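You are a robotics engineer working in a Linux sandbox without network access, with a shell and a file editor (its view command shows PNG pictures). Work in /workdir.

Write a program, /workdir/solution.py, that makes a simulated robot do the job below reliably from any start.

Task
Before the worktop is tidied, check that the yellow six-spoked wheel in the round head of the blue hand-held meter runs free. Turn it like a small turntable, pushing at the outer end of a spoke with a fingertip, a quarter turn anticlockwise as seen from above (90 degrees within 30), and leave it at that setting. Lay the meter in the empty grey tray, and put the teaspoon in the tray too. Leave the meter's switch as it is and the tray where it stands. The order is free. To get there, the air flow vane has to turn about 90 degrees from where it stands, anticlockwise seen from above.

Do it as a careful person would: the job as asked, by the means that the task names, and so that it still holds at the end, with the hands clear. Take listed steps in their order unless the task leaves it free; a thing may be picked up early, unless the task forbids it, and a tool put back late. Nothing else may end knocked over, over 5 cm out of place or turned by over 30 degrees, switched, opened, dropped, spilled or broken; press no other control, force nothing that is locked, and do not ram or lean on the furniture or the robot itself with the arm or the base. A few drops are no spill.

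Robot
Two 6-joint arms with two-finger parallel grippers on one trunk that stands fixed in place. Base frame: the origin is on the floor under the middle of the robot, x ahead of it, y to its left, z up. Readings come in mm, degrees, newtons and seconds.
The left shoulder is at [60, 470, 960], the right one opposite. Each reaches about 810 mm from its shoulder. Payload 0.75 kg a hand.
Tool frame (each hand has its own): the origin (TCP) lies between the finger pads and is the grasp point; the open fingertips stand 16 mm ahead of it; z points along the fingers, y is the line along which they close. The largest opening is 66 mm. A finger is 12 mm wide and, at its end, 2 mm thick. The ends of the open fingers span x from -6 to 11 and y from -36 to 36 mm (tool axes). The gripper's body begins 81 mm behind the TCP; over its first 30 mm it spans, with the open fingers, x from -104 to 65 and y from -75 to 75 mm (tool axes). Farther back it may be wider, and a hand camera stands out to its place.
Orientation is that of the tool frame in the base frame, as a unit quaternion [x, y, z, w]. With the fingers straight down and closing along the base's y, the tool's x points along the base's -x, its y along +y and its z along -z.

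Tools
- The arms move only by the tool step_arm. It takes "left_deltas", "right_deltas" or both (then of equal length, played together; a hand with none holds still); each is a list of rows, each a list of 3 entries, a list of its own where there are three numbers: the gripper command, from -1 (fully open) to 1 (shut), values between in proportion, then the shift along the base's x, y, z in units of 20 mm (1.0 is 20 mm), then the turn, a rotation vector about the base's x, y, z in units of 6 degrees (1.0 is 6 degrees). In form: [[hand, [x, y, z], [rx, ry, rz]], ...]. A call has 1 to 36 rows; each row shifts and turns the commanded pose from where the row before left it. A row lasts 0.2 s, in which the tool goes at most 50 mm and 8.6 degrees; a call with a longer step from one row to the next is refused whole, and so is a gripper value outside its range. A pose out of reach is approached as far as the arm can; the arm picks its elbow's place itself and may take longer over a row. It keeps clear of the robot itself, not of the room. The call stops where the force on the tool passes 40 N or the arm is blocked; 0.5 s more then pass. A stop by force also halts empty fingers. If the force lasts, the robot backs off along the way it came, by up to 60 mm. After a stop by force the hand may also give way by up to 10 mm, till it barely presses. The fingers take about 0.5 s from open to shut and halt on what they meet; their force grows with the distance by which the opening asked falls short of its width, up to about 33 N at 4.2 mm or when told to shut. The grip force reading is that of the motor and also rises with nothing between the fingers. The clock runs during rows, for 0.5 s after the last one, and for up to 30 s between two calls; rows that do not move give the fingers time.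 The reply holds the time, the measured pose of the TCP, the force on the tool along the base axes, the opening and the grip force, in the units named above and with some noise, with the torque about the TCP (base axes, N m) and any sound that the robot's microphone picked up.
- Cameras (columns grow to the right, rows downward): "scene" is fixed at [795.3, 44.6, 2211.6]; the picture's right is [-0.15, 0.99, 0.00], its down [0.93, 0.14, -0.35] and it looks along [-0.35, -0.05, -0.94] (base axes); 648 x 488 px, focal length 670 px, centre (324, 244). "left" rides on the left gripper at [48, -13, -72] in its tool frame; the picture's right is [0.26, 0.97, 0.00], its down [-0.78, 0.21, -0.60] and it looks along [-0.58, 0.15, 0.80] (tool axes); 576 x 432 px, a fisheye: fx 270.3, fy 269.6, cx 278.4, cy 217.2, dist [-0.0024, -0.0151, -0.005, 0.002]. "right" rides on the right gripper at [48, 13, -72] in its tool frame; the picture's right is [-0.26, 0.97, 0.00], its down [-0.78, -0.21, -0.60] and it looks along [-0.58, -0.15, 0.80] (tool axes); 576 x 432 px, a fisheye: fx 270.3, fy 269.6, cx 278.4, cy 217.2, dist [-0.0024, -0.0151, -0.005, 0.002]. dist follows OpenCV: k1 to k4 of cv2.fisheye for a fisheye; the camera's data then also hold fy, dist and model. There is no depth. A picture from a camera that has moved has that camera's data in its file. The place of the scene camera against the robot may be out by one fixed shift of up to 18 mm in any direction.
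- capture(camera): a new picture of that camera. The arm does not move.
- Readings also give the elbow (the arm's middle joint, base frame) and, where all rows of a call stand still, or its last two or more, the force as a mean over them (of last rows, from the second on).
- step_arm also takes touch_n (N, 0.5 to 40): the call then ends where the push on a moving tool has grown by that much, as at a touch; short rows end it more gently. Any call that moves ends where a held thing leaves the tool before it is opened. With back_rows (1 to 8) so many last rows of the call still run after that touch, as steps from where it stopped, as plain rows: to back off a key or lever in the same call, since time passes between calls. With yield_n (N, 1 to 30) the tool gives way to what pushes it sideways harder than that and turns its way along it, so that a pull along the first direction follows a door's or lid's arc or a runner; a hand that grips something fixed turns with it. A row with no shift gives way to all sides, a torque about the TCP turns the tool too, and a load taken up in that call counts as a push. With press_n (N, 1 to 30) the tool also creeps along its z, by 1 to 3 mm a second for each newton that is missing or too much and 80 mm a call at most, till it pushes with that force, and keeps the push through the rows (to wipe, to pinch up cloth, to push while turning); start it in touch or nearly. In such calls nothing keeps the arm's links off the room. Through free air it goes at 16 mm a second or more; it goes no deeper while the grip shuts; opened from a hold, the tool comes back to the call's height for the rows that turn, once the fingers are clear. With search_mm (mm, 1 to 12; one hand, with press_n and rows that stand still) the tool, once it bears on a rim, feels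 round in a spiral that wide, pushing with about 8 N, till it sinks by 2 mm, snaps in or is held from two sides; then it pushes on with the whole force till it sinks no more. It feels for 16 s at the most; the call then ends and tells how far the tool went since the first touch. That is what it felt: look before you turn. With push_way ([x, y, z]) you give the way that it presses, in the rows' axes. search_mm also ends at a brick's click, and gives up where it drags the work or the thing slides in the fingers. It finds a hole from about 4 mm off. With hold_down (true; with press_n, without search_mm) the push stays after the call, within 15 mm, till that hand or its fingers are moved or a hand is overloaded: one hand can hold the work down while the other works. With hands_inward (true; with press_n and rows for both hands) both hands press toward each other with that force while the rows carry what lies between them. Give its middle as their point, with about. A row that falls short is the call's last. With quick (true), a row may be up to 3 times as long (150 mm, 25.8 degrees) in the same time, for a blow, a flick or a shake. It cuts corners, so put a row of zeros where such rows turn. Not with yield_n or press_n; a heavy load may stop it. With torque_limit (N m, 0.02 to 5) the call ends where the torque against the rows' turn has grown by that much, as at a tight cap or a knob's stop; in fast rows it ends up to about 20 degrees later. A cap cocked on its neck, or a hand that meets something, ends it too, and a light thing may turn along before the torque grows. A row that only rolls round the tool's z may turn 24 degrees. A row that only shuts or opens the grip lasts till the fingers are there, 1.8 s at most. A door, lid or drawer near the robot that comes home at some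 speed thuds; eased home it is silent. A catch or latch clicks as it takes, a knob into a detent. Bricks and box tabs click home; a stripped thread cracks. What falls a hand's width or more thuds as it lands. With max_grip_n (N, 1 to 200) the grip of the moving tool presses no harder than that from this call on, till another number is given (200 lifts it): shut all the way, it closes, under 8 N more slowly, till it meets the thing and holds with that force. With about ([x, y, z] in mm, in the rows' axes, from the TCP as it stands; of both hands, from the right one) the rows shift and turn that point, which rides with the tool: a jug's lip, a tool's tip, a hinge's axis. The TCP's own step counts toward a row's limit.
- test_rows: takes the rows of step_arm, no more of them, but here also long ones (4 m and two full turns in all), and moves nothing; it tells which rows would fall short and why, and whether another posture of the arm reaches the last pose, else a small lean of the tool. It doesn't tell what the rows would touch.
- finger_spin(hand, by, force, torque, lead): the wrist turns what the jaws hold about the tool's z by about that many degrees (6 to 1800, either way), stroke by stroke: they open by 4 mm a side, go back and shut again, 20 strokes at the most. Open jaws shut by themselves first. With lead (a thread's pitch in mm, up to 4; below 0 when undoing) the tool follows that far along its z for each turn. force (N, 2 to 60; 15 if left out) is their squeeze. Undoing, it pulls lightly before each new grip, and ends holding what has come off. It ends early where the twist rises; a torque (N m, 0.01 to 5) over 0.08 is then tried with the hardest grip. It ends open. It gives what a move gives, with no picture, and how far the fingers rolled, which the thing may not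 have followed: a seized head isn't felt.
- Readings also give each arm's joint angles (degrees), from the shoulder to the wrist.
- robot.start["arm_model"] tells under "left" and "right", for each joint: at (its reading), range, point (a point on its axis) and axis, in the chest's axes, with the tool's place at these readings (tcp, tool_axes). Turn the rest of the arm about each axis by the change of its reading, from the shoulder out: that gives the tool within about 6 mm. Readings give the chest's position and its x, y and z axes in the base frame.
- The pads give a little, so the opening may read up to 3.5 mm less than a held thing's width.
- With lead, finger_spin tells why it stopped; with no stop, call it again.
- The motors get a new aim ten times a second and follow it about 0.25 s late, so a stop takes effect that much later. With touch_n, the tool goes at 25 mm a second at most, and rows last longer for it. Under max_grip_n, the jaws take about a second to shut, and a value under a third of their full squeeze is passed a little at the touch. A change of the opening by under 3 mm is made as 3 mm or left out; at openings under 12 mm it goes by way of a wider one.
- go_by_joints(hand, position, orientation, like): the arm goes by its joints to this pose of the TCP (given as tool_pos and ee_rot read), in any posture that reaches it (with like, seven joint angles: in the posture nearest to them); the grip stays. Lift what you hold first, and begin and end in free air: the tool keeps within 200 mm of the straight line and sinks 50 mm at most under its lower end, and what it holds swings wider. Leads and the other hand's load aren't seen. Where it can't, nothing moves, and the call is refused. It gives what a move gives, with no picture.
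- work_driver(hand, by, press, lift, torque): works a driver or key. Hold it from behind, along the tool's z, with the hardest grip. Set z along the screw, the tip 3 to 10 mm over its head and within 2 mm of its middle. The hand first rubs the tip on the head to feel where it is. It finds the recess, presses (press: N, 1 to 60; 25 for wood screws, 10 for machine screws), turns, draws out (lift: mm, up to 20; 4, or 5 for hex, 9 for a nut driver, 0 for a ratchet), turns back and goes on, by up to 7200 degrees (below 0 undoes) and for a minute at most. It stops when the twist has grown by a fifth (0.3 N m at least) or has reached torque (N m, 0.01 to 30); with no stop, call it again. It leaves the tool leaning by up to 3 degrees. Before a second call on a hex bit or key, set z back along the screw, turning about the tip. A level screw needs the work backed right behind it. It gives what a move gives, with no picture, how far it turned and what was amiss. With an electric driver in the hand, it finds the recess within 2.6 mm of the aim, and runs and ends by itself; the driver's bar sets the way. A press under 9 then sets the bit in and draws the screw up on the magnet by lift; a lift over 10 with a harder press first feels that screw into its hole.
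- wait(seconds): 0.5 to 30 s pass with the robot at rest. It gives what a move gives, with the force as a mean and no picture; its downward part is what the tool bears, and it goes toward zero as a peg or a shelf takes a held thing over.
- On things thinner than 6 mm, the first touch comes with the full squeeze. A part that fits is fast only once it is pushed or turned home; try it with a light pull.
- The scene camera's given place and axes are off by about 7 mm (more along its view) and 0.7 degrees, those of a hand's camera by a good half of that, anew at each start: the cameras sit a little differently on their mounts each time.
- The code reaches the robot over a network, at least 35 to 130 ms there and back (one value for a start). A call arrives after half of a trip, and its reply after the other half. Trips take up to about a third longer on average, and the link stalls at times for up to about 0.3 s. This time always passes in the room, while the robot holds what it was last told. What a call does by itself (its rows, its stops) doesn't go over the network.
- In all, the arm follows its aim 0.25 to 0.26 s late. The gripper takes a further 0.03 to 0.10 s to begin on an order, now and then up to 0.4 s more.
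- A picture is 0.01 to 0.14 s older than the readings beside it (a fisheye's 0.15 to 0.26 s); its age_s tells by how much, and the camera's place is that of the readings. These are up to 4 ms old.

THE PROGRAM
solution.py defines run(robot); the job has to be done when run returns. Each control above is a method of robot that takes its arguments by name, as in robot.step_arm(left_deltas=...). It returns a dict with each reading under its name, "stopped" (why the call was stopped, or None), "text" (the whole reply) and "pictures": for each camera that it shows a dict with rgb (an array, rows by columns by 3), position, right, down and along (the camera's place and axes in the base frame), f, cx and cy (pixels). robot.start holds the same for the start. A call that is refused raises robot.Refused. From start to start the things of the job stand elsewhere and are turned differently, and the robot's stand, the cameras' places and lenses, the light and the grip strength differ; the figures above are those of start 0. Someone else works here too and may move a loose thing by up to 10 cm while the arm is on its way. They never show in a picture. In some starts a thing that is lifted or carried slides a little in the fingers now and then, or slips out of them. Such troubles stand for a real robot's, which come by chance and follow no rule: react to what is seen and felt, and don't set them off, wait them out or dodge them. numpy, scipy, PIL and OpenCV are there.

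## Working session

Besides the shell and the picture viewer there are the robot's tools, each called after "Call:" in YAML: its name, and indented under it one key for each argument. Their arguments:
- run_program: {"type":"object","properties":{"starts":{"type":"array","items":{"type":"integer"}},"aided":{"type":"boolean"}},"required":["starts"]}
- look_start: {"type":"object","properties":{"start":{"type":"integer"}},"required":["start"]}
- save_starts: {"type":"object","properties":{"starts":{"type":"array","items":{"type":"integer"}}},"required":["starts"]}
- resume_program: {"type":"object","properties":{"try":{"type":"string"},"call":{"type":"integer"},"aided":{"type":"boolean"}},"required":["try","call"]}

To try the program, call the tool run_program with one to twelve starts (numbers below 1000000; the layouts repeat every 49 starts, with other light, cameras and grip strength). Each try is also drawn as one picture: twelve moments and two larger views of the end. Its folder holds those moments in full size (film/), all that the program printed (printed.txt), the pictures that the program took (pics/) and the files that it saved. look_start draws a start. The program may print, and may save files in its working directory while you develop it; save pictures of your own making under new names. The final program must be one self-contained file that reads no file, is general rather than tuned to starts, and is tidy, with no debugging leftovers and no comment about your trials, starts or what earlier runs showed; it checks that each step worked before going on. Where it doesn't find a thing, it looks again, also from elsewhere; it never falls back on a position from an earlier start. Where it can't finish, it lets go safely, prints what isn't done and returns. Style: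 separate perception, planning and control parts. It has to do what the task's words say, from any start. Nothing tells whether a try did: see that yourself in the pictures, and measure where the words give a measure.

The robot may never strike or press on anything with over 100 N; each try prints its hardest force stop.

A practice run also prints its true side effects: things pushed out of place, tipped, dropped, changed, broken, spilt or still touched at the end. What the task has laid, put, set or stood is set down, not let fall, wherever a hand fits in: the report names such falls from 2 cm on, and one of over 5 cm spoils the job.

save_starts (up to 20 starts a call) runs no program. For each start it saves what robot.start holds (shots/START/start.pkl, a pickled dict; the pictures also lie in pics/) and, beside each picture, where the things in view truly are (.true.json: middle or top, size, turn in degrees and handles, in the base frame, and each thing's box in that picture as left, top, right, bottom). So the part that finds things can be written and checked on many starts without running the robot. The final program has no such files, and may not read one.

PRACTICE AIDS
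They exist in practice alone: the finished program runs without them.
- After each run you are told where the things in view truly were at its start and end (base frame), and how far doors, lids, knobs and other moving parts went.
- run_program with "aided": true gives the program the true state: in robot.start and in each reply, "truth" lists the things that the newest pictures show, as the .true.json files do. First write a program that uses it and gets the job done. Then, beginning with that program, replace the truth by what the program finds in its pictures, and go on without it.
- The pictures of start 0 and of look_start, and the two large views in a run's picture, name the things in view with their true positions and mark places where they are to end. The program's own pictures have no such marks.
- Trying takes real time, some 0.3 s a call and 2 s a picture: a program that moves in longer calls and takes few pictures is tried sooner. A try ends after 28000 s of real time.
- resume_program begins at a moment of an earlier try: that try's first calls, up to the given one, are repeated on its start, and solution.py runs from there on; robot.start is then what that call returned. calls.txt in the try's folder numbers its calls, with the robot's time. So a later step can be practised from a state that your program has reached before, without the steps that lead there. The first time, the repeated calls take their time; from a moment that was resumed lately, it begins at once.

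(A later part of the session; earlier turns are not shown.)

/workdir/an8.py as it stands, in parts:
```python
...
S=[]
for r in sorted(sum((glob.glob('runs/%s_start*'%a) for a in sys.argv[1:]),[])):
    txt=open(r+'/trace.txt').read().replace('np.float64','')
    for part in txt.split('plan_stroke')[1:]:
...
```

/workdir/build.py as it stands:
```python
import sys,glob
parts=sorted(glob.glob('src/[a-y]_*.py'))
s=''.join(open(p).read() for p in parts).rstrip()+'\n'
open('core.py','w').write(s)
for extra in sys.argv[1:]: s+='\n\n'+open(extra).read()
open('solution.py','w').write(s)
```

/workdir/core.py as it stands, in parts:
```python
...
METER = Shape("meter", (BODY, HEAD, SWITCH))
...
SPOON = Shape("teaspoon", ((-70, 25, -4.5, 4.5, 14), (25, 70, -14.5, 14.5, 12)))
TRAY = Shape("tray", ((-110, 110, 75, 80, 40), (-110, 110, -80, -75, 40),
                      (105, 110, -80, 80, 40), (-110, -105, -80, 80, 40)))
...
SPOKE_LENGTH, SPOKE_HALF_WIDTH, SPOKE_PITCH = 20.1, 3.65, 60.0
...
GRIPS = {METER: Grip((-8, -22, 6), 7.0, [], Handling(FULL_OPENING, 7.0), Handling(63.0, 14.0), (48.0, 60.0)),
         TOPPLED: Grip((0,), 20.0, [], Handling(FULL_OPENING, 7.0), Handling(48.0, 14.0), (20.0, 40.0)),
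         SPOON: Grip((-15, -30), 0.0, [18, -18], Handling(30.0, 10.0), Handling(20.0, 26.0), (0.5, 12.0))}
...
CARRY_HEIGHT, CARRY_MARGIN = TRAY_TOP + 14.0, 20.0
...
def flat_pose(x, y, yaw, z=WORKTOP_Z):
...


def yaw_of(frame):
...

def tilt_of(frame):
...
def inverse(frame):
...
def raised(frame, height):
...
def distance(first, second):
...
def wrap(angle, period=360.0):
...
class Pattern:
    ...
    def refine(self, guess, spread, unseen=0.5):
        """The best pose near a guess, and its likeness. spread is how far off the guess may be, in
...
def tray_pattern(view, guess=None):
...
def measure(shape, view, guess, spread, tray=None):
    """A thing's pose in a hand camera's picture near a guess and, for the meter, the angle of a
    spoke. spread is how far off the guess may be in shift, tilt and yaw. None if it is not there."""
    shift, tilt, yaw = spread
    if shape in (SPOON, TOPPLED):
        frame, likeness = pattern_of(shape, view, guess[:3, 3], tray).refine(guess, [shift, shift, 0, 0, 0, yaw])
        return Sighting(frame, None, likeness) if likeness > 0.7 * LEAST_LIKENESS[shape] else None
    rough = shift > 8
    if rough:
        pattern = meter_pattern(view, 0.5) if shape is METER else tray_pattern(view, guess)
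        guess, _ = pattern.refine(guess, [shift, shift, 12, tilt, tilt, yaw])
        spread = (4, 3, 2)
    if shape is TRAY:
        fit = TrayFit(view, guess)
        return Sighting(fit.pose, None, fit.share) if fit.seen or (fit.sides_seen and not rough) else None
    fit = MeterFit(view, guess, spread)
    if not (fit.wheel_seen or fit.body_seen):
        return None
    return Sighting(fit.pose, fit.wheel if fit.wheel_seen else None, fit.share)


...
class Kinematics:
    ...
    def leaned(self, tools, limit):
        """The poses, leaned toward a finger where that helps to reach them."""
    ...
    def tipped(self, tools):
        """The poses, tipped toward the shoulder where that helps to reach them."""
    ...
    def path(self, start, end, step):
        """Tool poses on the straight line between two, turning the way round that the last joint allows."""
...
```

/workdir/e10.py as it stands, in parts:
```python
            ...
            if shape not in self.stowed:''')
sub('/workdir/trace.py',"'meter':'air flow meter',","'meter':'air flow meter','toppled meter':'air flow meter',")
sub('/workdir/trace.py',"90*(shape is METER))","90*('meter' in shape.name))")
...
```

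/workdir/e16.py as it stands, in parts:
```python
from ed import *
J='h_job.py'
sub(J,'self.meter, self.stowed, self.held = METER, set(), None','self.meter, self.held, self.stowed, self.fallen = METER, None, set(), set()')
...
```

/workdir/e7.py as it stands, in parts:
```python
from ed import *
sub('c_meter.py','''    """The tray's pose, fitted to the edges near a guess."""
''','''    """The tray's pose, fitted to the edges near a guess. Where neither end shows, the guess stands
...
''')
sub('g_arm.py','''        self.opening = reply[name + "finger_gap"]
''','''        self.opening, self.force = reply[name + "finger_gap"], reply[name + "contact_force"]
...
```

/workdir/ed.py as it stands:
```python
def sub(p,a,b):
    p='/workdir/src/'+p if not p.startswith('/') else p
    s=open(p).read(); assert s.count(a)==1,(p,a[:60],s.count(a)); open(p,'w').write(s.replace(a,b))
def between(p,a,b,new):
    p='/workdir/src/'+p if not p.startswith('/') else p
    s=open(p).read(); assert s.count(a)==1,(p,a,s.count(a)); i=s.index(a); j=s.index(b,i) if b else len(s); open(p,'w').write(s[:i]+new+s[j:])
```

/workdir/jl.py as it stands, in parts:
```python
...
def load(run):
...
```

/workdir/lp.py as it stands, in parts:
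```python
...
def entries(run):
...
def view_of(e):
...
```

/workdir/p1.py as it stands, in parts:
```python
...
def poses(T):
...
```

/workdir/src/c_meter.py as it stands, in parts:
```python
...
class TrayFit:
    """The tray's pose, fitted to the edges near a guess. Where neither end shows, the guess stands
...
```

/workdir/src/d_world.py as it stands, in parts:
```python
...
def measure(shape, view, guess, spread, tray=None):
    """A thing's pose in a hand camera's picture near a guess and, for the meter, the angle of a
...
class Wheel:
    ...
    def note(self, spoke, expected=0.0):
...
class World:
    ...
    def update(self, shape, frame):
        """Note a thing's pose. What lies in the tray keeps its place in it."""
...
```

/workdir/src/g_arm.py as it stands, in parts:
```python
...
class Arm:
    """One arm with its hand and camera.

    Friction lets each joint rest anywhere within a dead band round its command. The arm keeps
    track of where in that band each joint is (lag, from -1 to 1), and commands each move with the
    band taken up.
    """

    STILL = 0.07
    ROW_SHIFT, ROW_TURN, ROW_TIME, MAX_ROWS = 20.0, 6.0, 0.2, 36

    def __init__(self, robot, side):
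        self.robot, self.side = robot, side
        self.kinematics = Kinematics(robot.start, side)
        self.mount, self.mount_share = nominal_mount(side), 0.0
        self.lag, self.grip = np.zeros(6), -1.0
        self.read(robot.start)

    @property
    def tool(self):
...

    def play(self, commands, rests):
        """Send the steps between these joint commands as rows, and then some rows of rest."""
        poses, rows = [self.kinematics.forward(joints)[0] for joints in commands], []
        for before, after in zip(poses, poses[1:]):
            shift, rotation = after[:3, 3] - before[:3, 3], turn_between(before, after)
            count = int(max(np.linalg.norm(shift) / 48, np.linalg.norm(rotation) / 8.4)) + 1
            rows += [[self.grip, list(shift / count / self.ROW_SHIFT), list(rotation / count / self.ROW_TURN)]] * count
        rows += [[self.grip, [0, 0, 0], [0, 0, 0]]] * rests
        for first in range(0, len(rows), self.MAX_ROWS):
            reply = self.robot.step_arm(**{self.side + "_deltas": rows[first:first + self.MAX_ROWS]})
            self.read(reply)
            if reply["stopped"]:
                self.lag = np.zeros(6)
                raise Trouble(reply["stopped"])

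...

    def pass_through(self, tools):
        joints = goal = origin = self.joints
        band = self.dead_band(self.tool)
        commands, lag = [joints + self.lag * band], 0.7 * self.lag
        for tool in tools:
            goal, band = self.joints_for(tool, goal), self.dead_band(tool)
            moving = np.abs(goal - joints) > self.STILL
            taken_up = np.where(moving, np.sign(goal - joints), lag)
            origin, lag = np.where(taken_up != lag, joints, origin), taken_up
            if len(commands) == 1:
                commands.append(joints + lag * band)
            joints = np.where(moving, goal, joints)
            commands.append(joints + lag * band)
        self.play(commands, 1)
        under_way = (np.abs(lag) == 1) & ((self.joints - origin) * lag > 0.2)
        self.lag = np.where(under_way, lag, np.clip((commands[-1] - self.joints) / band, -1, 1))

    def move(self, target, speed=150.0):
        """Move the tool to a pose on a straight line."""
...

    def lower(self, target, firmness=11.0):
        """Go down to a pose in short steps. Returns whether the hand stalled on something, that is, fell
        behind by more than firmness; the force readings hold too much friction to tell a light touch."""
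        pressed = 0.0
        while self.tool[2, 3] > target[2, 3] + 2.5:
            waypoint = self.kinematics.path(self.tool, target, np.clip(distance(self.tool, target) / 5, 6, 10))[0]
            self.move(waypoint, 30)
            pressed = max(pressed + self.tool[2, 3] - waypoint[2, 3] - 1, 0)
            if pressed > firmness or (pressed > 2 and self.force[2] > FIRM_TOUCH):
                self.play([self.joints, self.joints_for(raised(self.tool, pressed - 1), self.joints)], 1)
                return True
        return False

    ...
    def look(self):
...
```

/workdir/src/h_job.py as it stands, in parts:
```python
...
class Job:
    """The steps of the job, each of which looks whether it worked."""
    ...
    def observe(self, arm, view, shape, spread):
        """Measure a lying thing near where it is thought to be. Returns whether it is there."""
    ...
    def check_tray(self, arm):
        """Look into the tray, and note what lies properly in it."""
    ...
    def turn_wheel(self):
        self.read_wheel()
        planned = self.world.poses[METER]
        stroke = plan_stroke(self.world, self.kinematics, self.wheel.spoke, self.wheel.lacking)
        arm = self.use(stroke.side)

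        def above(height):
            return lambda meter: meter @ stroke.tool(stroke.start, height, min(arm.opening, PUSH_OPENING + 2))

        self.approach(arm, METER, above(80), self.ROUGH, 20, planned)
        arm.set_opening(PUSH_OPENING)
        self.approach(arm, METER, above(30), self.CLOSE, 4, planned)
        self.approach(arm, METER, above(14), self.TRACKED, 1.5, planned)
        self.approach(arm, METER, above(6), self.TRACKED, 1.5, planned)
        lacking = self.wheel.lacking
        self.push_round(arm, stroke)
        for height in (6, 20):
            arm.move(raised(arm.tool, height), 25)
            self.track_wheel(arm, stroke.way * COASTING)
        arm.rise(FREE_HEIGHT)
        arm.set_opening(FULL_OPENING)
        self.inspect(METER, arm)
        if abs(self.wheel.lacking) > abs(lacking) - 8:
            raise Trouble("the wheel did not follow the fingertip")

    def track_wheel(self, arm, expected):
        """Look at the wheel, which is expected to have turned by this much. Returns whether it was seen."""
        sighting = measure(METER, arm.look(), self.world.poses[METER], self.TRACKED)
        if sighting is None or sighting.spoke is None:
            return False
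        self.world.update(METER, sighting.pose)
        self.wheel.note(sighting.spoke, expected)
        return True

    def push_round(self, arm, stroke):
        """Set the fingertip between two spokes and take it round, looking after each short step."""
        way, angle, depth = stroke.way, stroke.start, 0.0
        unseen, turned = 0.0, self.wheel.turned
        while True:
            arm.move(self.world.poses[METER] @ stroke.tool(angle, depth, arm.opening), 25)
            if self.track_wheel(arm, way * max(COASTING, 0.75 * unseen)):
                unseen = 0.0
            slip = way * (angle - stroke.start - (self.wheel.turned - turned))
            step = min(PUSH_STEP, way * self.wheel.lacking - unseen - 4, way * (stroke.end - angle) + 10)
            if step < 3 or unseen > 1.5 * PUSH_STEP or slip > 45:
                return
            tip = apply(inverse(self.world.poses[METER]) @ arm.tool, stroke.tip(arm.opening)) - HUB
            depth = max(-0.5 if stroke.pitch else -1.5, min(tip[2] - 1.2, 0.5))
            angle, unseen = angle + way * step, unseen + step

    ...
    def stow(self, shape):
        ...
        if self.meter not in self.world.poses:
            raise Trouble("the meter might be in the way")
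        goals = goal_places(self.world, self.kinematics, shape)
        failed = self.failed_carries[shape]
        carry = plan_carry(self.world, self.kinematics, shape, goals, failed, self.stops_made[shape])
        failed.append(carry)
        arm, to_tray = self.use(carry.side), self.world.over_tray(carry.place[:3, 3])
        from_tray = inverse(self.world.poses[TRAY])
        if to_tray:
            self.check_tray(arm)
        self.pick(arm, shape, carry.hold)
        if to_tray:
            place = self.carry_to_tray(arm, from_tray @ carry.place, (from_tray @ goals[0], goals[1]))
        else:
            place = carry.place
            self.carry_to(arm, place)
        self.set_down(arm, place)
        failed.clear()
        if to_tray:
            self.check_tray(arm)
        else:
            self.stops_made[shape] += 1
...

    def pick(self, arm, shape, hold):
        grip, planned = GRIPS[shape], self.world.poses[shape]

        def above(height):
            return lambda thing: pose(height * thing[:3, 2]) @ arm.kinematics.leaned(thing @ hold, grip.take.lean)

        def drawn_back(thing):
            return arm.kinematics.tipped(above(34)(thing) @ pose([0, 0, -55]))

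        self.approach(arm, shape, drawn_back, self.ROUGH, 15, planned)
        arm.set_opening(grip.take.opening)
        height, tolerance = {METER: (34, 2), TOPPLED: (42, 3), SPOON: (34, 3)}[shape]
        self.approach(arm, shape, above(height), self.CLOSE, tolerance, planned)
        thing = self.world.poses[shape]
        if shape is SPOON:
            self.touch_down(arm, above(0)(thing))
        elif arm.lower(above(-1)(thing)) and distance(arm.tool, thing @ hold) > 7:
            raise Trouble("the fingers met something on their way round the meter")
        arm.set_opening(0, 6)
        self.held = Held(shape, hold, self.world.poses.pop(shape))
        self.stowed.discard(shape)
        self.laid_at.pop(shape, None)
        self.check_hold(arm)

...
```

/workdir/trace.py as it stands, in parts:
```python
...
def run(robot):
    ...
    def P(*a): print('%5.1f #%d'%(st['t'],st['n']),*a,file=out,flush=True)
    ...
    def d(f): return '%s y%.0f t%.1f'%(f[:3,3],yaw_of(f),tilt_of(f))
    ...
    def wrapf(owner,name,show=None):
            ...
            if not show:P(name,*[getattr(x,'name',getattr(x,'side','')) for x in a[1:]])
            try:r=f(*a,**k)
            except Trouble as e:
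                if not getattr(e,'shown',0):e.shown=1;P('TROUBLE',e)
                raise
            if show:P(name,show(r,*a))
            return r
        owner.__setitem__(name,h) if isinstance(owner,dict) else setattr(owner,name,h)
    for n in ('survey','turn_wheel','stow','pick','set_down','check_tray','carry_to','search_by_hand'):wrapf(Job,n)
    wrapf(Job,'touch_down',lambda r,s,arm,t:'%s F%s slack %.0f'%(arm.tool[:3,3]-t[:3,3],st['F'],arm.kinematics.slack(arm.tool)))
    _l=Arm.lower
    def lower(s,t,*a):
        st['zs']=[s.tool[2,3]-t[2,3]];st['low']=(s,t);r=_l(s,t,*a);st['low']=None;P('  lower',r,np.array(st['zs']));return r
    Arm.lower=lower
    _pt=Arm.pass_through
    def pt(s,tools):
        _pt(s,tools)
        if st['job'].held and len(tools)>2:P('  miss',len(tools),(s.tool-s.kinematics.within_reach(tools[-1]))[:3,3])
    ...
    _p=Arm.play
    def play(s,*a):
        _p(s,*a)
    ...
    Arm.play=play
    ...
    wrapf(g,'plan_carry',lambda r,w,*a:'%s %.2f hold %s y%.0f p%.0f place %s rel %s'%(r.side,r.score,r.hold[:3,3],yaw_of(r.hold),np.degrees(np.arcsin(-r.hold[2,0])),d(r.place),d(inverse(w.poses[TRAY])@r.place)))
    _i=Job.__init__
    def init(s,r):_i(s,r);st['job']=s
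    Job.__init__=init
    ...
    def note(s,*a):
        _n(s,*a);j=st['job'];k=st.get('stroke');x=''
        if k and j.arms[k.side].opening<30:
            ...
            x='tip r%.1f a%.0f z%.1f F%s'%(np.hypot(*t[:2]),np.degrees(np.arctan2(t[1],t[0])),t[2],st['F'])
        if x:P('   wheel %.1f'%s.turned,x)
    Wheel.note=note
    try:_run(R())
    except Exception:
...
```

```bash
cd /workdir && nproc && cat > q9.py <<'E'
import glob,sys,pickle,numpy as np
from multiprocessing import Pool
from lp import *
np.set_printoptions(precision=1,suppress=True)
def work(r):
    out=[]
    for e in entries(r):
        if e['shape']=='tray' and e['spread'][0]>8:
            v=view_of(e);g=e['guess'];t=e['truth'].get('door kit tray')
            g2,_=tray_pattern(v,g).refine(g,[30,30,12,6,6,12])
            fs=[TrayFit(v,g2),TrayFit(v,g),TrayFit(v,flat_pose(*g2[:2,3],yaw_of(g2)))]
            out.append((r,e['n'],[(f.share,f.seen,f.found,f.pose) for f in fs],np.array(t['centre']) if t else None,t and t['yaw']))
    return out
if __name__=='__main__':
    rs=[r[5:] for r in sorted(sum((glob.glob('runs/%s_start*'%a) for a in sys.argv[1:]),[]))]
    with Pool(4) as p:R=sum(p.map(work,rs),[])
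    pickle.dump(R,open('q9.pkl','wb'))
E
time OMP_NUM_THREADS=1 OPENBLAS_NUM_THREADS=1 python q9.py 018 022 023 029 030
```

```text
2
real	0m51.760s
user	1m33.164s
sys	0m4.642s
```

```bash
cd /workdir && python - <<'E'
import pickle,numpy as np
from core import *
np.set_printoptions(precision=1,suppress=True,linewidth=200)
R=pickle.load(open('q9.pkl','rb'))
def err(f,c,y): return np.r_[f[3][:2,3]-c[:2],f[3][2,3]-915,wrap(yaw_of(f[3])-y,180),tilt_of(f[3])]
n=0
for r,k,fs,c,y in R:
    if max(distance(fs[0][3],f[3]) for f in fs)>5:
        n+=1
        if n<22:print(r,k,' | '.join('%.2f %s'%(f[0],err(f,c,y)) for f in fs))
print(n,len(R))
for name,pick in (('0',lambda fs:fs[0]),('1',lambda fs:fs[1]),('2',lambda fs:fs[2]),('best01',lambda fs:max(fs[:2],key=lambda f:f[0]-abs(f[3][2,3]-915)/100)),('best',lambda fs:max(fs,key=lambda f:f[0]-abs(f[3][2,3]-915)/100))):
    E=np.array([err(pick(fs),c,y) for r,k,fs,c,y in R]);print(name,np.sqrt((E**2).mean(0)),np.abs(E).max(0),np.mean([pick(fs)[0] for _,_,fs,_,_ in R]).round(3),sum(not pick(fs)[1] for _,_,fs,_,_ in R))
E
```

```text
018_start11 93 0.71 [ 9.7  8.6 -4.7 -3.   4.5] | 0.69 [11.1 12.5 -9.7 -3.1  8.3] | 0.69 [11.2 12.5 -9.8 -3.1  8.3]
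018_start16 205 0.74 [ 2.3 -0.4 -4.7  0.7  1.3] | 0.78 [ 0.3 -1.4  0.6  0.2  3.8] | 0.74 [ 2.3 -0.4 -4.7  0.7  1.3]
018_start4 123 0.60 [  4.9  11.6 -13.5  -0.9   0.8] | 0.72 [  5.9  14.7 -19.2  -1.3   5. ] | 0.64 [  4.6  11.4 -12.4  -1.2   1.2]
018_start4 177 0.79 [ 2.4 -4.9 -0.4 -0.2  5.6] | 0.80 [ 2.4 -4.8 -0.5 -0.2  5.6] | 0.80 [ 3.8 -1.3 -9.2 -0.8  1.6]
022_start0 139 0.72 [ 6.8 -4.  -3.3  1.2  0.2] | 0.60 [-31.3  33.1  19.7   1.2   0.2] | 0.72 [ 6.8 -4.  -3.3  1.2  0.2]
023_start29 206 0.94 [ 2.8  5.1 -4.2  3.   0.3] | 0.84 [-0.3  4.9  3.9  2.7  4.5] | 0.84 [-0.3  4.9  3.9  2.7  4.5]
023_start33 97 0.68 [-0.7 -5.8 -7.   0.3  4.3] | 0.68 [-0.7 -5.7 -7.1  0.3  4.2] | 0.70 [ -1.4 -10.7  -4.6   0.4   3.9]
030_start113 60 0.79 [-33.1  -3.2  23.8  -1.1   2.7] | 0.92 [-7.4 -9.6 -0.6 -0.7  1.6] | 0.92 [-7.4 -9.6 -0.6 -0.7  1.6]
030_start131 146 0.56 [ 4.5 -1.3  2.1  0.   1.7] | 0.66 [ 2.3 -8.7  7.9 -0.5  3.3] | 0.69 [ 2.3 -2.1  7.9 -0.2  3.3]
9 240
0 [5.5 5.6 4.6 2.4 2.7] [33.1 14.6 23.8  7.   6.6] 0.867 0
1 [5.5 6.1 4.7 2.4 2.7] [31.3 33.1 19.7  7.   8.3] 0.866 0
2 [5.1 5.6 4.4 2.4 2.7] [17.5 14.6 14.2  7.   8.3] 0.867 0
best01 [5.1 5.7 4.5 2.4 2.7] [17.5 14.7 19.2  7.   6.6] 0.868 0
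best [5.1 5.7 4.5 2.4 2.7] [17.5 14.7 19.2  7.   6.6] 0.869 0
```

```bash
cd /workdir && python - <<'E'
from ed import sub,between
sub('c_meter.py',"""        guess, _ = pattern.refine(guess, [shift, shift, 12, tilt, tilt, yaw])
        spread = (4, 3, 2)
    if shape is TRAY:
        fit = TrayFit(view, guess)
""","""        guess, _ = pattern.refine(guess, [shift, shift, 12, tilt, tilt, yaw])
        spread = (4, 3, 2)
    if shape is TRAY:
        fit = TrayFit(view, flat_pose(*guess[:2, 3], yaw_of(guess)) if rough else guess)
""") if 0 else None
E
grep -n "fit = TrayFit" src/*.py; grep -n "def note" -A5 src/*.py
```

```text
src/d_world.py:40:        fit = TrayFit(view, guess)
src/d_world.py:54:    def note(self, spoke, expected=0.0):
src/d_world.py-55-        if self.first is None:
src/d_world.py-56-            self.first = spoke
src/d_world.py-57-        self.turned += expected + wrap(spoke - self.spoke - expected, SPOKE_PITCH)
src/d_world.py-58-
src/d_world.py-59-    @property
```

```bash
cd /workdir && python - <<'E'
from ed import sub,between
sub('d_world.py',"        fit = TrayFit(view, guess)\n","        fit = TrayFit(view, flat_pose(*guess[:2, 3], yaw_of(guess)) if rough else guess)\n")
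sub('d_world.py',"""    def note(self, spoke, expected=0.0):
        if self.first is None:
            self.first = spoke
        self.turned += expected + wrap(spoke - self.spoke - expected, SPOKE_PITCH)
""","""    def note(self, spoke, expected=0.0):
        \"\"\"Take in a spoke's angle. Returns how far the wheel has turned since the last one.\"\"\"
        if self.first is None:
            self.first = spoke
        change = expected + wrap(spoke - self.spoke - expected, SPOKE_PITCH)
        self.turned += change
        return change
""")
sub('g_arm.py',"""    ROW_SHIFT, ROW_TURN, ROW_TIME, MAX_ROWS = 20.0, 6.0, 0.2, 36
""","""    ROW_SHIFT, ROW_TURN, ROW_TIME, MAX_ROWS = 20.0, 6.0, 0.2, 36
    FAST, SLOW = (48.0, 8.4), (1.0, 2.0)  # The most shift and turn in a row.
""")
sub('g_arm.py',"def play(self, commands, rests):","def play(self, commands, rests, pace=FAST):")
sub('g_arm.py',"int(max(np.linalg.norm(shift) / 48, np.linalg.norm(rotation) / 8.4)) + 1","int(max(np.linalg.norm(shift) / pace[0], np.linalg.norm(rotation) / pace[1])) + 1")
sub('g_arm.py',"def pass_through(self, tools):","def pass_through(self, tools, pace=FAST):")
sub('g_arm.py',"self.play(commands, 1)","self.play(commands, 1, pace)")
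sub('g_arm.py','''    def lower(self, target''','''    def creep(self, target):
        """Move to a pose nearby, so slowly that the fingers set nothing spinning."""
        self.pass_through(self.kinematics.path(self.tool, target, 5), self.SLOW)

    def lower(self, target''')
sub('h_job.py',"            arm.move(raised(arm.tool, height), 25)\n","            arm.creep(raised(arm.tool, height))\n")
sub('h_job.py',"arm.move(self.world.poses[METER] @ stroke.tool(angle, depth, arm.opening), 25)","arm.creep(self.world.poses[METER] @ stroke.tool(angle, depth, arm.opening))")
between('h_job.py',"    def track_wheel(","    def push_round(",'''    def track_wheel(self, arm, expected):
        """Look at the wheel, which is expected to have turned by about this much, and again for as long
        as it may be spinning. Returns whether it was seen."""
        for looks in range(12):
            sighting = measure(METER, arm.look(), self.world.poses[METER], self.TRACKED)
            if sighting is None or sighting.spoke is None:
                return looks > 0
            self.world.update(METER, sighting.pose)
            change = self.wheel.note(sighting.spoke, expected)
            if abs(change) < 2 or (looks == 0 and abs(change - expected) < 8):
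                break
            expected = np.clip(change / 2, -15, 15)
        return True

''')
sub('h_job.py',"""        if to_tray:
            self.check_tray(arm)
        self.pick(arm, shape, carry.hold)
""","""        if to_tray:
            self.check_tray(arm)
            if shape is not SPOON:
                self.rehearse(arm, shape, from_tray @ carry.place @ carry.hold)
        self.pick(arm, shape, carry.hold)
""")
sub('h_job.py','''    def pick(self, arm''','''    def rehearse(self, arm, shape, tool):
        """Measure the tray from above a tool pose in its frame. The arm's errors change with its posture,
        and the tray will be hidden when the hand comes there with the thing."""
        tool = arm.kinematics.leaned(self.world.poses[TRAY] @ tool, GRIPS[shape].release.lean)
        arm.move(arm.kinematics.tipped(raised(tool, CARRY_HEIGHT + 30)))
        self.observe(arm, arm.look(), TRAY, self.ROUGH)

    def pick(self, arm''')
sub('/workdir/trace.py',"""    def pt(s,tools):
        _pt(s,tools)""","""    def pt(s,tools,*a):
        _pt(s,tools,*a)""")
sub('/workdir/trace.py',"        _n(s,*a);j=","        r=_n(s,*a);j=")
sub('/workdir/trace.py',"        if x:P('   wheel %.1f'%s.turned,x)\n","        if x:P('   wheel %.1f'%s.turned,x)\n        return r\n")
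sub('/workdir/trace.py',"    _i=Job.__init__\n","    wrapf(Job,'carry_to_tray',lambda r,s,*a:'goal rel '+d(inverse(s.world.poses[TRAY])@r))\n    _i=Job.__init__\n")
sub('/workdir/trace.py',"'carry_to','search_by_hand')","'carry_to','search_by_hand','rehearse')")
E
python build.py trace.py; python -c "import solution"; awk 'length>120{print FILENAME":"FNR": "length}' src/*.py
```

```text
(no output)
```

Call:
run_program:
  starts: [128,104,113,119,3,18]
  aided: true

```text
start 128: the program ran to its end; ended at 589 s after 349 calls; force stops 0; side effects: none; picture: runs/031_start128/film.png
truly, at the start (base frame, mm): air flow vane middle [427.0, 144.0, 925.0], turned to -0.0 degrees (shut 0.0, open 360.0); air flow meter middle [451.0, 200.0, 929.0], turned 156.0 degrees; door kit tray top [413.0, -76.0, 918.0], turned 8.0 degrees; teaspoon middle [306.0, -261.0, 922.0], turned 103.0 degrees; door kit tray middle [413.0, -76.0, 935.0], turned 8.0 degrees; air flow meter switch middle [475.0, 255.0, 956.0], turned to -0.0 degrees (shut 0.0, open 50.0); second wood screw middle [600.0, 110.0, 973.0], slid to -0.0 (shut 0.0, open 20.0); fixing rail middle [600.0, 110.0, 938.0], turned -90.0 degrees; first wood screw middle [600.0, 210.0, 973.0], slid to -0.0 (shut 0.0, open 20.0); third wood screw middle [600.0, 10.0, 953.0], slid to 20.5 (shut 0.0, open 20.0); oak knob middle [555.0, 310.0, 929.0], turned -90.0 degrees; first standing dowel middle [660.0, -160.0, 946.0], slid to 0.0 (shut 0.0, open 11.0); drawer side panel middle [620.0, -280.0, 924.0], turned -90.0 degrees
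truly, at the end (base frame, mm): air flow vane middle [473.0, -49.0, 929.0], turned to 82.0 degrees (shut 0.0, open 360.0); air flow meter middle [412.0, -57.0, 933.0], turned -82.0 degrees; door kit tray top [413.0, -76.0, 918.0], turned 8.0 degrees; teaspoon middle [423.0, -118.0, 926.0], turned 5.0 degrees; moisture meter switch middle [597.0, -576.0, 956.0], turned to -0.0 degrees (shut 0.0, open 50.0); battery pack middle [608.0, 471.0, 951.0], turned -85.0 degrees; moisture meter middle [637.0, -581.0, 929.0], turned -98.0 degrees
truly, parts that move: air flow vane turns from 0 (shut) to 360 (open) degrees: -0 at the start, -0 to 86.3 on the way, 82 at the end; air flow meter switch turns from 0 (shut) to 50 (open) degrees: -0 at the start, -0 to 0.1 on the way, -0 at the end; second wood screw slides from 0 (shut) to 20 (open) mm: -0 at the start, -0 to -0 on the way, -0 at the end; first wood screw slides from 0 (shut) to 20 (open) mm: -0 at the start, -0 to -0 on the way, -0 at the end; third wood screw slides from 0 (shut) to 20 (open) mm: 20.5 at the start, 20.5 to 20.5 on the way, 20.5 at the end; first standing dowel slides from 0 (shut) to 11 (open) mm: 0 at the start, 0 to 0 on the way, 0 at the end; moisture meter switch turns from 0 (shut) to 50 (open) degrees: -0 at the start, -0 to -0 on the way, -0 at the end; cordless driver trigger slides from 0 (shut) to 7 (open) mm: -0 at the start, -0 to -0 on the way, -0 at the end
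Trouble: stopped in row 7 (left hand): the held thing left the tool; the commanded pose is now the measured one.
Trouble: stopped in row 7 (right hand): the held thing left the tool; the commanded pose is now the measured one.
Trouble: stopped in row 8 (right hand): the held thing left the tool; the commanded pose is now the measured one.
Trouble: stopped in row 7 (right hand): the held thing left the tool; the commanded pose is now the measured one.
Trouble: stopped in row 7 (right hand): the held thing left the tool; the commanded pose is now the measured one.
Trouble: stopped in row 8 (right hand): the held thing left the tool; the commanded pose is now the measured one.
t 589 calls 349 wheel 81.8

start 104: the program ran to its end; ended at 258 s after 165 calls; force stops 0; side effects: none; picture: runs/031_start104/film.png
truly, at the start (base frame, mm): air flow vane middle [369.0, 209.0, 925.0], turned to -0.0 degrees (shut 0.0, open 360.0); air flow meter middle [405.0, 159.0, 929.0], turned 36.0 degrees; door kit tray top [398.0, -118.0, 918.0], turned 106.0 degrees; teaspoon middle [385.0, -345.0, 922.0], turned 106.0 degrees; air flow meter switch middle [441.0, 111.0, 956.0], turned to -0.0 degrees (shut 0.0, open 50.0); door kit tray middle [398.0, -118.0, 935.0], turned 106.0 degrees; second wood screw middle [650.0, 60.0, 973.0], slid to -0.0 (shut 0.0, open 20.0); first wood screw middle [650.0, 160.0, 973.0], slid to -0.0 (shut 0.0, open 20.0); fixing rail middle [650.0, 60.0, 938.0], turned -90.0 degrees; oak knob middle [605.0, 260.0, 929.0], turned -90.0 degrees; third wood screw middle [650.0, -40.0, 953.0], slid to 20.5 (shut 0.0, open 20.0); first panel cam middle [635.0, -270.0, 933.0], turned to 0.0 degrees (shut 0.0, open 180.0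)
truly, at the end (base frame, mm): air flow vane middle [374.0, -68.0, 929.0], turned to 92.3 degrees (shut 0.0, open 360.0); air flow meter middle [392.0, -127.0, 933.0], turned 17.0 degrees; door kit tray top [398.0, -118.0, 918.0], turned 106.0 degrees; teaspoon middle [447.0, -88.0, 926.0], turned -77.0 degrees; moisture meter switch middle [647.0, -626.0, 956.0], turned to -0.0 degrees (shut 0.0, open 50.0); air flow meter switch middle [409.0, -184.0, 960.0], turned to -0.0 degrees (shut 0.0, open 50.0)
truly, parts that move: air flow vane turns from 0 (shut) to 360 (open) degrees: -0 at the start, -1.2 to 92.3 on the way, 92.3 at the end; air flow meter switch turns from 0 (shut) to 50 (open) degrees: -0 at the start, -0 to -0 on the way, -0 at the end; second wood screw slides from 0 (shut) to 20 (open) mm: -0 at the start, -0 to -0 on the way, -0 at the end; first wood screw slides from 0 (shut) to 20 (open) mm: -0 at the start, -0 to -0 on the way, -0 at the end; third wood screw slides from 0 (shut) to 20 (open) mm: 20.5 at the start, 20.5 to 20.5 on the way, 20.5 at the end; first panel cam turns from 0 (shut) to 180 (open) degrees: 0 at the start, 0 to 0 on the way, 0 at the end; driver battery release key turns from 0 (shut) to 14 (open) degrees: -0 at the start, -0 to -0 on the way, -0 at the end; cordless driver trigger slides from 0 (shut) to 7 (open) mm: -0 at the start, -0 to -0 on the way, -0 at the end
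Trouble: the teaspoon was lost from sight.
t 257 calls 165 wheel 91.9

start 113: the program ran to its end; ended at 298 s after 183 calls; force stops 0; side effects: none; picture: runs/031_start113/film.png
truly, at the start (base frame, mm): air flow vane middle [401.0, 229.0, 925.0], turned to -0.0 degrees (shut 0.0, open 360.0); air flow meter middle [402.0, 290.0, 929.0], turned 178.0 degrees; door kit tray top [373.0, -52.0, 918.0], turned 0.0 degrees; teaspoon middle [479.0, -276.0, 922.0], turned 124.0 degrees; door kit tray middle [373.0, -52.0, 935.0], turned 0.0 degrees; air flow meter switch middle [404.0, 350.0, 956.0], turned to -0.0 degrees (shut 0.0, open 50.0); first wood screw middle [600.0, 210.0, 973.0], slid to -0.0 (shut 0.0, open 20.0); oak knob middle [555.0, 310.0, 929.0], turned -90.0 degrees; second wood screw middle [600.0, 110.0, 973.0], slid to -0.0 (shut 0.0, open 20.0); fixing rail middle [600.0, 110.0, 938.0], turned -90.0 degrees; first panel cam middle [585.0, -220.0, 933.0], turned to 0.0 degrees (shut 0.0, open 180.0); driver battery release key middle [611.0, 413.0, 951.0], turned to -0.0 degrees (shut 0.0, open 14.0); first standing dowel middle [660.0, -160.0, 946.0], slid to 0.0 (shut 0.0, open 11.0); battery pack middle [608.0, 471.0, 951.0], turned -85.0 degrees; drawer side panel middle [620.0, -280.0, 924.0], turned -90.0 degrees; cross screwdriver middle [700.0, 90.0, 929.0], turned -87.0 degrees
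truly, at the end (base frame, mm): air flow vane middle [433.0, -36.0, 929.0], turned to 89.4 degrees (shut 0.0, open 360.0); air flow meter middle [372.0, -36.0, 933.0], turned -90.0 degrees; door kit tray top [373.0, -52.0, 918.0], turned 0.0 degrees; teaspoon middle [382.0, -94.0, 926.0], turned 0.0 degrees; cabinet leg middle [580.0, 630.0, 955.0], turned -90.0 degrees; moisture meter switch middle [597.0, -576.0, 956.0], turned to -0.0 degrees (shut 0.0, open 50.0); battery pack middle [608.0, 471.0, 951.0], turned -85.0 degrees; moisture meter middle [637.0, -581.0, 929.0], turned -98.0 degrees; driver battery release key middle [611.0, 413.0, 951.0], turned to -0.0 degrees (shut 0.0, open 14.0); second panel cam middle [585.0, -340.0, 933.0], turned to 0.0 degrees (shut 0.0, open 180.0); oak knob middle [555.0, 310.0, 929.0], turned -90.0 degrees
truly, parts that move: air flow vane turns from 0 (shut) to 360 (open) degrees: -0 at the start, -0 to 89.4 on the way, 89.4 at the end; air flow meter switch turns from 0 (shut) to 50 (open) degrees: -0 at the start, -0 to -0 on the way, -0 at the end; first wood screw slides from 0 (shut) to 20 (open) mm: -0 at the start, -0 to -0 on the way, -0 at the end; second wood screw slides from 0 (shut) to 20 (open) mm: -0 at the start, -0 to -0 on the way, -0 at the end; first panel cam turns from 0 (shut) to 180 (open) degrees: 0 at the start, 0 to 0 on the way, 0 at the end; driver battery release key turns from 0 (shut) to 14 (open) degrees: -0 at the start, -0 to -0 on the way, -0 at the end; first standing dowel slides from 0 (shut) to 11 (open) mm: 0 at the start, 0 to 0 on the way, 0 at the end; moisture meter switch turns from 0 (shut) to 50 (open) degrees: -0 at the start, -0 to -0 on the way, -0 at the end
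Trouble: the teaspoon was lost from sight.
t 298 calls 183 wheel 89.3

start 119: the program ran to its end; ended at 234 s after 150 calls; force stops 0; side effects: none; picture: runs/031_start119/film.png
truly, at the start (base frame, mm): air flow vane middle [506.0, 151.0, 925.0], turned to -0.0 degrees (shut 0.0, open 360.0); air flow meter middle [446.0, 143.0, 929.0], turned -83.0 degrees; door kit tray top [374.0, -52.0, 918.0], turned -29.0 degrees; teaspoon middle [392.0, -257.0, 922.0], turned -172.0 degrees; door kit tray middle [374.0, -52.0, 935.0], turned -29.0 degrees; cabinet leg middle [580.0, 630.0, 955.0], turned -90.0 degrees; screw carton middle [600.0, 750.0, 942.0], turned -82.0 degrees; air flow meter switch middle [386.0, 136.0, 956.0], turned to -0.0 degrees (shut 0.0, open 50.0); battery pack middle [608.0, 471.0, 951.0], turned -85.0 degrees; first panel cam middle [585.0, -220.0, 933.0], turned to 0.0 degrees (shut 0.0, open 180.0); third wood screw middle [600.0, 10.0, 953.0], slid to 20.5 (shut 0.0, open 20.0); second panel cam middle [585.0, -340.0, 933.0], turned to 0.0 degrees (shut 0.0, open 180.0); drawer side panel middle [620.0, -280.0, 924.0], turned -90.0 degrees; first standing dowel middle [660.0, -160.0, 946.0], slid to 0.0 (shut 0.0, open 11.0); second wood screw middle [600.0, 110.0, 973.0], slid to -0.0 (shut 0.0, open 20.0)
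truly, at the end (base frame, mm): air flow vane middle [450.0, -68.0, 929.0], turned to 89.6 degrees (shut 0.0, open 360.0); air flow meter middle [396.0, -38.0, 933.0], turned -119.0 degrees; door kit tray top [374.0, -52.0, 918.0], turned -29.0 degrees; teaspoon middle [348.0, -86.0, 926.0], turned 149.0 degrees; moisture meter switch middle [597.0, -576.0, 956.0], turned to -0.0 degrees (shut 0.0, open 50.0); moisture meter middle [637.0, -581.0, 929.0], turned -98.0 degrees
truly, parts that move: air flow vane turns from 0 (shut) to 360 (open) degrees: -0 at the start, -2.6 to 89.6 on the way, 89.6 at the end; air flow meter switch turns from 0 (shut) to 50 (open) degrees: -0 at the start, -0 to -0 on the way, -0 at the end; first panel cam turns from 0 (shut) to 180 (open) degrees: 0 at the start, 0 to 0 on the way, 0 at the end; third wood screw slides from 0 (shut) to 20 (open) mm: 20.5 at the start, 20.5 to 20.5 on the way, 20.5 at the end; second panel cam turns from 0 (shut) to 180 (open) degrees: 0 at the start, 0 to 0 on the way, 0 at the end; first standing dowel slides from 0 (shut) to 11 (open) mm: 0 at the start, 0 to 0 on the way, 0 at the end; second wood screw slides from 0 (shut) to 20 (open) mm: -0 at the start, -0 to -0 on the way, 0 at the end; moisture meter switch turns from 0 (shut) to 50 (open) degrees: -0 at the start, -0 to -0 on the way, -0 at the end
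t 234 calls 150 wheel 89.5

start 3: the program ran to its end; ended at 249 s after 155 calls; force stops 0; side effects: none; picture: runs/031_start3/film.png
truly, at the start (base frame, mm): air flow vane middle [491.0, 141.0, 925.0], turned to -0.0 degrees (shut 0.0, open 360.0); air flow meter middle [486.0, 202.0, 929.0], turned -176.0 degrees; door kit tray top [363.0, -56.0, 918.0], turned 60.0 degrees; teaspoon middle [414.0, -257.0, 922.0], turned -146.0 degrees; door kit tray middle [363.0, -56.0, 935.0], turned 60.0 degrees; air flow meter switch middle [482.0, 262.0, 956.0], turned to -0.0 degrees (shut 0.0, open 50.0); second wood screw middle [600.0, 160.0, 973.0], slid to -0.0 (shut 0.0, open 20.0); first wood screw middle [600.0, 260.0, 973.0], slid to -0.0 (shut 0.0, open 20.0); fixing rail middle [600.0, 160.0, 938.0], turned -90.0 degrees; third wood screw middle [600.0, 60.0, 953.0], slid to 20.5 (shut 0.0, open 20.0); oak knob middle [555.0, 360.0, 929.0], turned -90.0 degrees; first panel cam middle [585.0, -170.0, 933.0], turned to 0.0 degrees (shut 0.0, open 180.0); drawer side panel middle [620.0, -230.0, 924.0], turned -90.0 degrees; first standing dowel middle [660.0, -110.0, 946.0], slid to 0.0 (shut 0.0, open 11.0); cross screwdriver middle [700.0, 140.0, 929.0], turned -87.0 degrees
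truly, at the end (base frame, mm): air flow vane middle [323.0, -106.0, 929.0], turned to 89.7 degrees (shut 0.0, open 360.0); air flow meter middle [351.0, -51.0, 933.0], turned 153.0 degrees; door kit tray top [363.0, -56.0, 918.0], turned 60.0 degrees; teaspoon middle [399.0, -61.0, 926.0], turned -122.0 degrees; moisture meter switch middle [597.0, -526.0, 956.0], turned to -0.0 degrees (shut 0.0, open 50.0); cabinet leg middle [580.0, 680.0, 955.0], turned -90.0 degrees; battery pack middle [608.0, 521.0, 951.0], turned -85.0 degrees; driver battery release key middle [611.0, 463.0, 951.0], turned to -0.0 degrees (shut 0.0, open 14.0); oak knob middle [555.0, 360.0, 929.0], turned -90.0 degrees; moisture meter middle [637.0, -531.0, 929.0], turned -98.0 degrees
truly, parts that move: air flow vane turns from 0 (shut) to 360 (open) degrees: -0 at the start, -0 to 89.7 on the way, 89.7 at the end; air flow meter switch turns from 0 (shut) to 50 (open) degrees: -0 at the start, -0 to -0 on the way, -0 at the end; second wood screw slides from 0 (shut) to 20 (open) mm: -0 at the start, -0 to -0 on the way, -0 at the end; first wood screw slides from 0 (shut) to 20 (open) mm: -0 at the start, -0 to -0 on the way, -0 at the end; third wood screw slides from 0 (shut) to 20 (open) mm: 20.5 at the start, 20.5 to 20.5 on the way, 20.5 at the end; first panel cam turns from 0 (shut) to 180 (open) degrees: 0 at the start, 0 to 0 on the way, 0 at the end; first standing dowel slides from 0 (shut) to 11 (open) mm: 0 at the start, 0 to 0 on the way, 0 at the end; driver battery release key turns from 0 (shut) to 14 (open) degrees: -0 at the start, -0 to -0 on the way, -0 at the end
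Trouble: the teaspoon was lost from sight.
t 249 calls 155 wheel 89.8

start 18: the program ran to its end; ended at 225 s after 147 calls; force stops 0; side effects: none; picture: runs/031_start18/film.png
truly, at the start (base frame, mm): air flow vane middle [451.0, 212.0, 925.0], turned to -0.0 degrees (shut 0.0, open 360.0); air flow meter middle [397.0, 241.0, 929.0], turned -119.0 degrees; door kit tray top [400.0, -11.0, 918.0], turned -177.0 degrees; teaspoon middle [317.0, -200.0, 922.0], turned 50.0 degrees; air flow meter switch middle [345.0, 270.0, 956.0], turned to -0.0 degrees (shut 0.0, open 50.0); door kit tray middle [400.0, -11.0, 935.0], turned -177.0 degrees; first wood screw middle [600.0, 210.0, 973.0], slid to -0.0 (shut 0.0, open 20.0); second wood screw middle [600.0, 110.0, 973.0], slid to -0.0 (shut 0.0, open 20.0); oak knob middle [555.0, 310.0, 929.0], turned -90.0 degrees; fixing rail middle [600.0, 110.0, 938.0], turned -90.0 degrees; first panel cam middle [585.0, -220.0, 933.0], turned to 0.0 degrees (shut 0.0, open 180.0); first standing dowel middle [660.0, -160.0, 946.0], slid to 0.0 (shut 0.0, open 11.0); driver battery release key middle [611.0, 414.0, 951.0], turned to -0.0 degrees (shut 0.0, open 14.0); drawer side panel middle [620.0, -280.0, 924.0], turned -90.0 degrees; cross screwdriver middle [700.0, 90.0, 929.0], turned -87.0 degrees
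truly, at the end (base frame, mm): air flow vane middle [460.0, 9.0, 929.0], turned to 100.3 degrees (shut 0.0, open 360.0); air flow meter middle [399.0, 4.0, 933.0], turned -85.0 degrees; door kit tray top [400.0, -12.0, 918.0], turned -177.0 degrees; teaspoon middle [397.0, -59.0, 926.0], turned 5.0 degrees; moisture meter switch middle [597.0, -575.0, 956.0], turned to -0.0 degrees (shut 0.0, open 50.0); moisture meter middle [638.0, -581.0, 929.0], turned -98.0 degrees; oak knob middle [555.0, 310.0, 929.0], turned -90.0 degrees
truly, parts that move: air flow vane turns from 0 (shut) to 360 (open) degrees: -0 at the start, -1.5 to 100.3 on the way, 100.3 at the end; air flow meter switch turns from 0 (shut) to 50 (open) degrees: -0 at the start, -0 to -0 on the way, -0 at the end; first wood screw slides from 0 (shut) to 20 (open) mm: -0 at the start, -0 to -0 on the way, -0 at the end; second wood screw slides from 0 (shut) to 20 (open) mm: -0 at the start, -0 to -0 on the way, -0 at the end; first panel cam turns from 0 (shut) to 180 (open) degrees: 0 at the start, 0 to 0 on the way, 0 at the end; first standing dowel slides from 0 (shut) to 11 (open) mm: 0 at the start, 0 to 0 on the way, 0 at the end; driver battery release key turns from 0 (shut) to 14 (open) degrees: -0 at the start, -0 to -0 on the way, -0 at the end; cordless driver trigger slides from 0 (shut) to 7 (open) mm: -0 at the start, -0 to -0 on the way, -0 at the end
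t 225 calls 147 wheel 100.9
```

```bash
cd /workdir && grep "plan_carry\|check_hold\|STOP\|MOVED\|touch_down\|SOUND\|miss" runs/031_start128/trace.txt | sed 's/np.float64//g; s/  */ /g; s/the commanded pose is now the measured one//' | cut -c1-150 | head -90; python an8.py 031 | tail -28 | sed -n '1,5p;17,20p;25,28p'; python an10.py 031
```

```text
 88.0 #52 plan_carry left 0.35 hold [-12. 0.2 23. ] y0 p-0 place [380. 75. 915.] y20 t0.0 rel [-10. 157.1 0. ] y13 t0.0
114.2 #66 MOVED air flow meter [2. 0. 0.]
114.2 #67 check_hold gap 54.6 hold [-12.5 0.2 23. ] y-0 p0.4 thing [452.5 202.6 915.4] y-114 t0.3 slack 97
116.9 #68 STOP stopped in row 7 (left hand): the held thing left the tool;  F [ 4.9 -2.9 2.3] gap 0.0
129.1 #75 plan_carry left 0.35 hold [-4. -0.2 23. ] y180 p-0 place [380. 75. 915.] y20 t0.0 rel [-13.3 155.6 0. ] y13 t0.0
153.6 #89 check_hold gap 54.6 hold [-2.7 -0.3 19.5] y180 p0.1 thing [450.7 202.4 915.2] y-114 t0.2 slack 99
155.9 #90 miss 5 [-1.1 0.1 -0.2]
155.9 #91 check_hold gap 54.6 hold [-2.7 -0.3 19.6] y180 p-0.0 thing [449.5 202.5 968.8] y-114 t0.2 slack 77
158.5 #92 miss 7 [-1.1 -1.3 -3. ]
160.9 #93 miss 7 [-0. 0.1 -0. ]
163.1 #94 miss 6 [ 0.5 0.3 -1.7]
177.9 #106 touch_down [-0.3 0.2 0.3] F[-11.2 14. 1.7] slack 67
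201.0 #118 plan_carry right 0.69 hold [-32.8 0.2 21.6] y0 p-27 place [410.5 -59.2 918. ] y8 t0.0 rel [ 0. 18. 3.] y-0 t0.0
238.2 #137 MOVED air flow meter [ 0. -2. 0.]
238.2 #138 check_hold gap 54.4 hold [-32.4 -0.1 21. ] y0 p-26.9 thing [380.4 69.1 915.3] y21 t0.2 slack 47
240.7 #139 STOP stopped in row 7 (right hand): the held thing left the tool;  F [ -5.7 -12.1 -5. ] gap 0.0
258.9 #147 plan_carry right 0.58 hold [-25.7 -0.1 25.2] y180 p27 place [414.8 -59.9 918. ] y7 t0.0 rel [-0. 18. 3.] y0 t0.0
293.2 #167 check_hold gap 54.4 hold [-26.6 0.3 25.7] y-180 p27.0 thing [378.4 69.1 915. ] y21 t0.1 slack 43
296.4 #168 STOP stopped in row 8 (right hand): the held thing left the tool;  F [ -8.8 -21. -8.4] gap 0.0
309.9 #175 plan_carry right 0.47 hold [-31.2 0.2 22.3] y0 p-20 place [416.7 -64.8 918. ] y7 t0.0 rel [ 0. -18. 3.] y180 t0.0
347.9 #196 check_hold gap 55.0 hold [-31.9 -1. 20.2] y-1 p-20.0 thing [373.8 73.6 915. ] y22 t0.0 slack 39
350.5 #197 STOP stopped in row 7 (right hand): the held thing left the tool;  F [ -5.2 -10.9 -4.2] gap 0.0
368.8 #205 plan_carry right 0.41 hold [-32.8 0.2 21.6] y0 p-27 place [414.9 -62.2 918. ] y7 t0.0 rel [ 0. 18. 3.] y-0 t0.0
405.9 #224 MOVED air flow meter [ 0. -2. 0.]
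405.9 #225 check_hold gap 54.4 hold [-32. -0.3 22.2] y-0 p-27.1 thing [373.6 72.9 914.8] y22 t0.2 slack 47
408.3 #226 miss 6 [-1.7 0.3 -5. ]
408.3 #227 check_hold gap 54.4 hold [-32. -0.3 22.4] y-0 p-26.8 thing [371.3 74.6 969.7] y22 t3.8 slack 37
410.7 #228 miss 6 [0.7 1.9 9.9]
410.7 #229 check_hold gap 54.4 hold [-32. -0.2 22.3] y-0 p-27.1 thing [413.6 -56.1 985.2] y8 t0.9 slack 98
427.2 #242 touch_down [1.4 1.2 3.1] F[-4.2 -8.6 2.9] slack 123
449.0 #253 plan_carry right 0.98 hold [-19. 0.2 16. ] y0 p-0 place [ 419.5 -118.3 918. ] y8 t0.0 rel [ -0. -42. 3.] y-0 t0.0
470.5 #268 touch_down [ 1.4 -1.3 1. ] F[ 1.9 1.8 16.7] slack 250
472.4 #269 MOVED teaspoon [-3. 0. 1.]
472.4 #270 check_hold gap 6.1 hold [-19. 0.2 16. ] y0 p-0.0 thing [ 303.8 -266.3 915.9] y106 t0.2 slack 251
474.8 #271 STOP stopped in row 7 (right hand): the held thing left the tool;  F [2.1 3.7 3. ] gap 0.0
476.4 #272 miss 3 [ 0.2 -0.1 -2.4]
482.6 #276 plan_carry right 0.98 hold [-11. -0.2 16. ] y180 p-0 place [ 420. -117.7 918. ] y-172 t0.0 rel [ 0. -42. 3.] y180 t0.0
502.7 #291 touch_down [-0.3 0.6 1. ] F[-1.2 -2.9 12.8] slack 243
504.6 #292 MOVED teaspoon [-2. 0. 0.]
504.6 #293 check_hold gap 5.9 hold [-11. -0.2 16. ] y180 p-0.0 thing [ 310. -266.5 915.7] y105 t0.2 slack 244
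506.7 #294 miss 5 [ 1.8 0.2 -3.1]
506.7 #295 check_hold gap 5.9 hold [-11. -0.2 16. ] y180 p-0.0 thing [ 311.8 -266.4 971.9] y105 t0.3 slack 213
509.5 #296 STOP stopped in row 8 (right hand): the held thing left the tool;  F [ 0.4 -0.8 1. ] gap 0.0
511.1 #297 miss 3 [-0.8 -0.6 -2.6]
521.1 #301 plan_carry right 0.90 hold [-22.2 0.2 15.8] y0 p-12 place [ 419.8 -117.9 918. ] y8 t0.0 rel [ 0. -42. 3.] y-0 t0.0
542.3 #318 touch_down [-0.5 0.3 1.6] F[ 0.4 0.9 14.7] slack 126
544.3 #320 check_hold gap 6.1 hold [-22.2 0.2 15.8] y0 p-12.0 thing [ 377.3 -213.4 916.7] y169 t0.4 slack 126
546.3 #321 miss 5 [ 0. 0.7 -4.4]
546.3 #322 check_hold gap 6.1 hold [-22.2 0.2 15.8] y0 p-12.0 thing [ 377.2 -212.7 964.8] y169 t0.6 slack 104
548.4 #323 miss 5 [-0.6 -0.2 -2.7]
550.0 #324 miss 3 [0.4 0.1 0.1]
552.4 #325 miss 7 [0.7 0.9 2.6]
554.8 #326 miss 7 [0.7 0.8 2. ]
557.1 #327 miss 7 [-0.9 -0.2 -0.3]
557.1 #328 check_hold gap 6.1 hold [-22.2 0.2 15.8] y0 p-12.0 thing [ 418.6 -118.1 974.2] y8 t1.3 slack 97
570.7 #339 touch_down [0.3 0.9 2.7] F[ 0. -1. 6.1] slack 119
dw  25.6 da   16 z -0.7->-1.8 prev dw  12.9 lean -25 fromend 9 031_start3
dw  23.4 da   20 z -0.2-> 0.2 prev dw  11.8 lean  22 fromend 9 031_start119
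dw  20.8 da   21 z -1.2->-1.0 prev dw   5.6 lean  22 fromend 4 031_start104
dw  20.5 da   16 z  0.6->-1.3 prev dw  -0.4 lean  22 fromend 13 031_start119
dw  18.8 da   12 z -0.8-> 1.9 prev dw   0.1 lean  22 fromend 13 031_start113
dw  -6.5 da    9 z  0.3->-1.5 prev dw  -0.2 lean  22 fromend 6 031_start119
dw  -4.2 da  -12 z  1.6-> 2.3 prev dw  11.0 lean   0 fromend 3 031_start128
dw  -1.3 da    0 z  5.9->-0.4 prev dw   0.3 lean  22 fromend 12 031_start104
dw  -0.8 da   13 z  0.0-> 5.9 prev dw  -0.7 lean  22 fromend 11 031_start18
0 [-6. -6. -2.  5. 22. 25. 26.]
0.5 [-11. -10.  -7.   3.  13.  16.  18.]
0.75 [-13. -12. -10.   2.   9.  12.  14.]
1 [-16. -15. -13.   0.   7.   9.  10.]
seen 0 1 rms [12.5  4.9  0. ] max [12.5  4.9  0. ]
seen 1 5 rms [3.3 6.  1.7] max [6.7 8.8 3. ]
-12.5  -4.9    0 0 left p20 031_start119
  6.7   8.8    1 1 left p34 031_start104
 -0.8   8.0    2 1 left p20 031_start18
  2.5   5.6    3 1 left p20 031_start3
  1.0   2.0    0 1 left p-27 031_start113
  1.7   1.0    0 1 right p-27 031_start128
```

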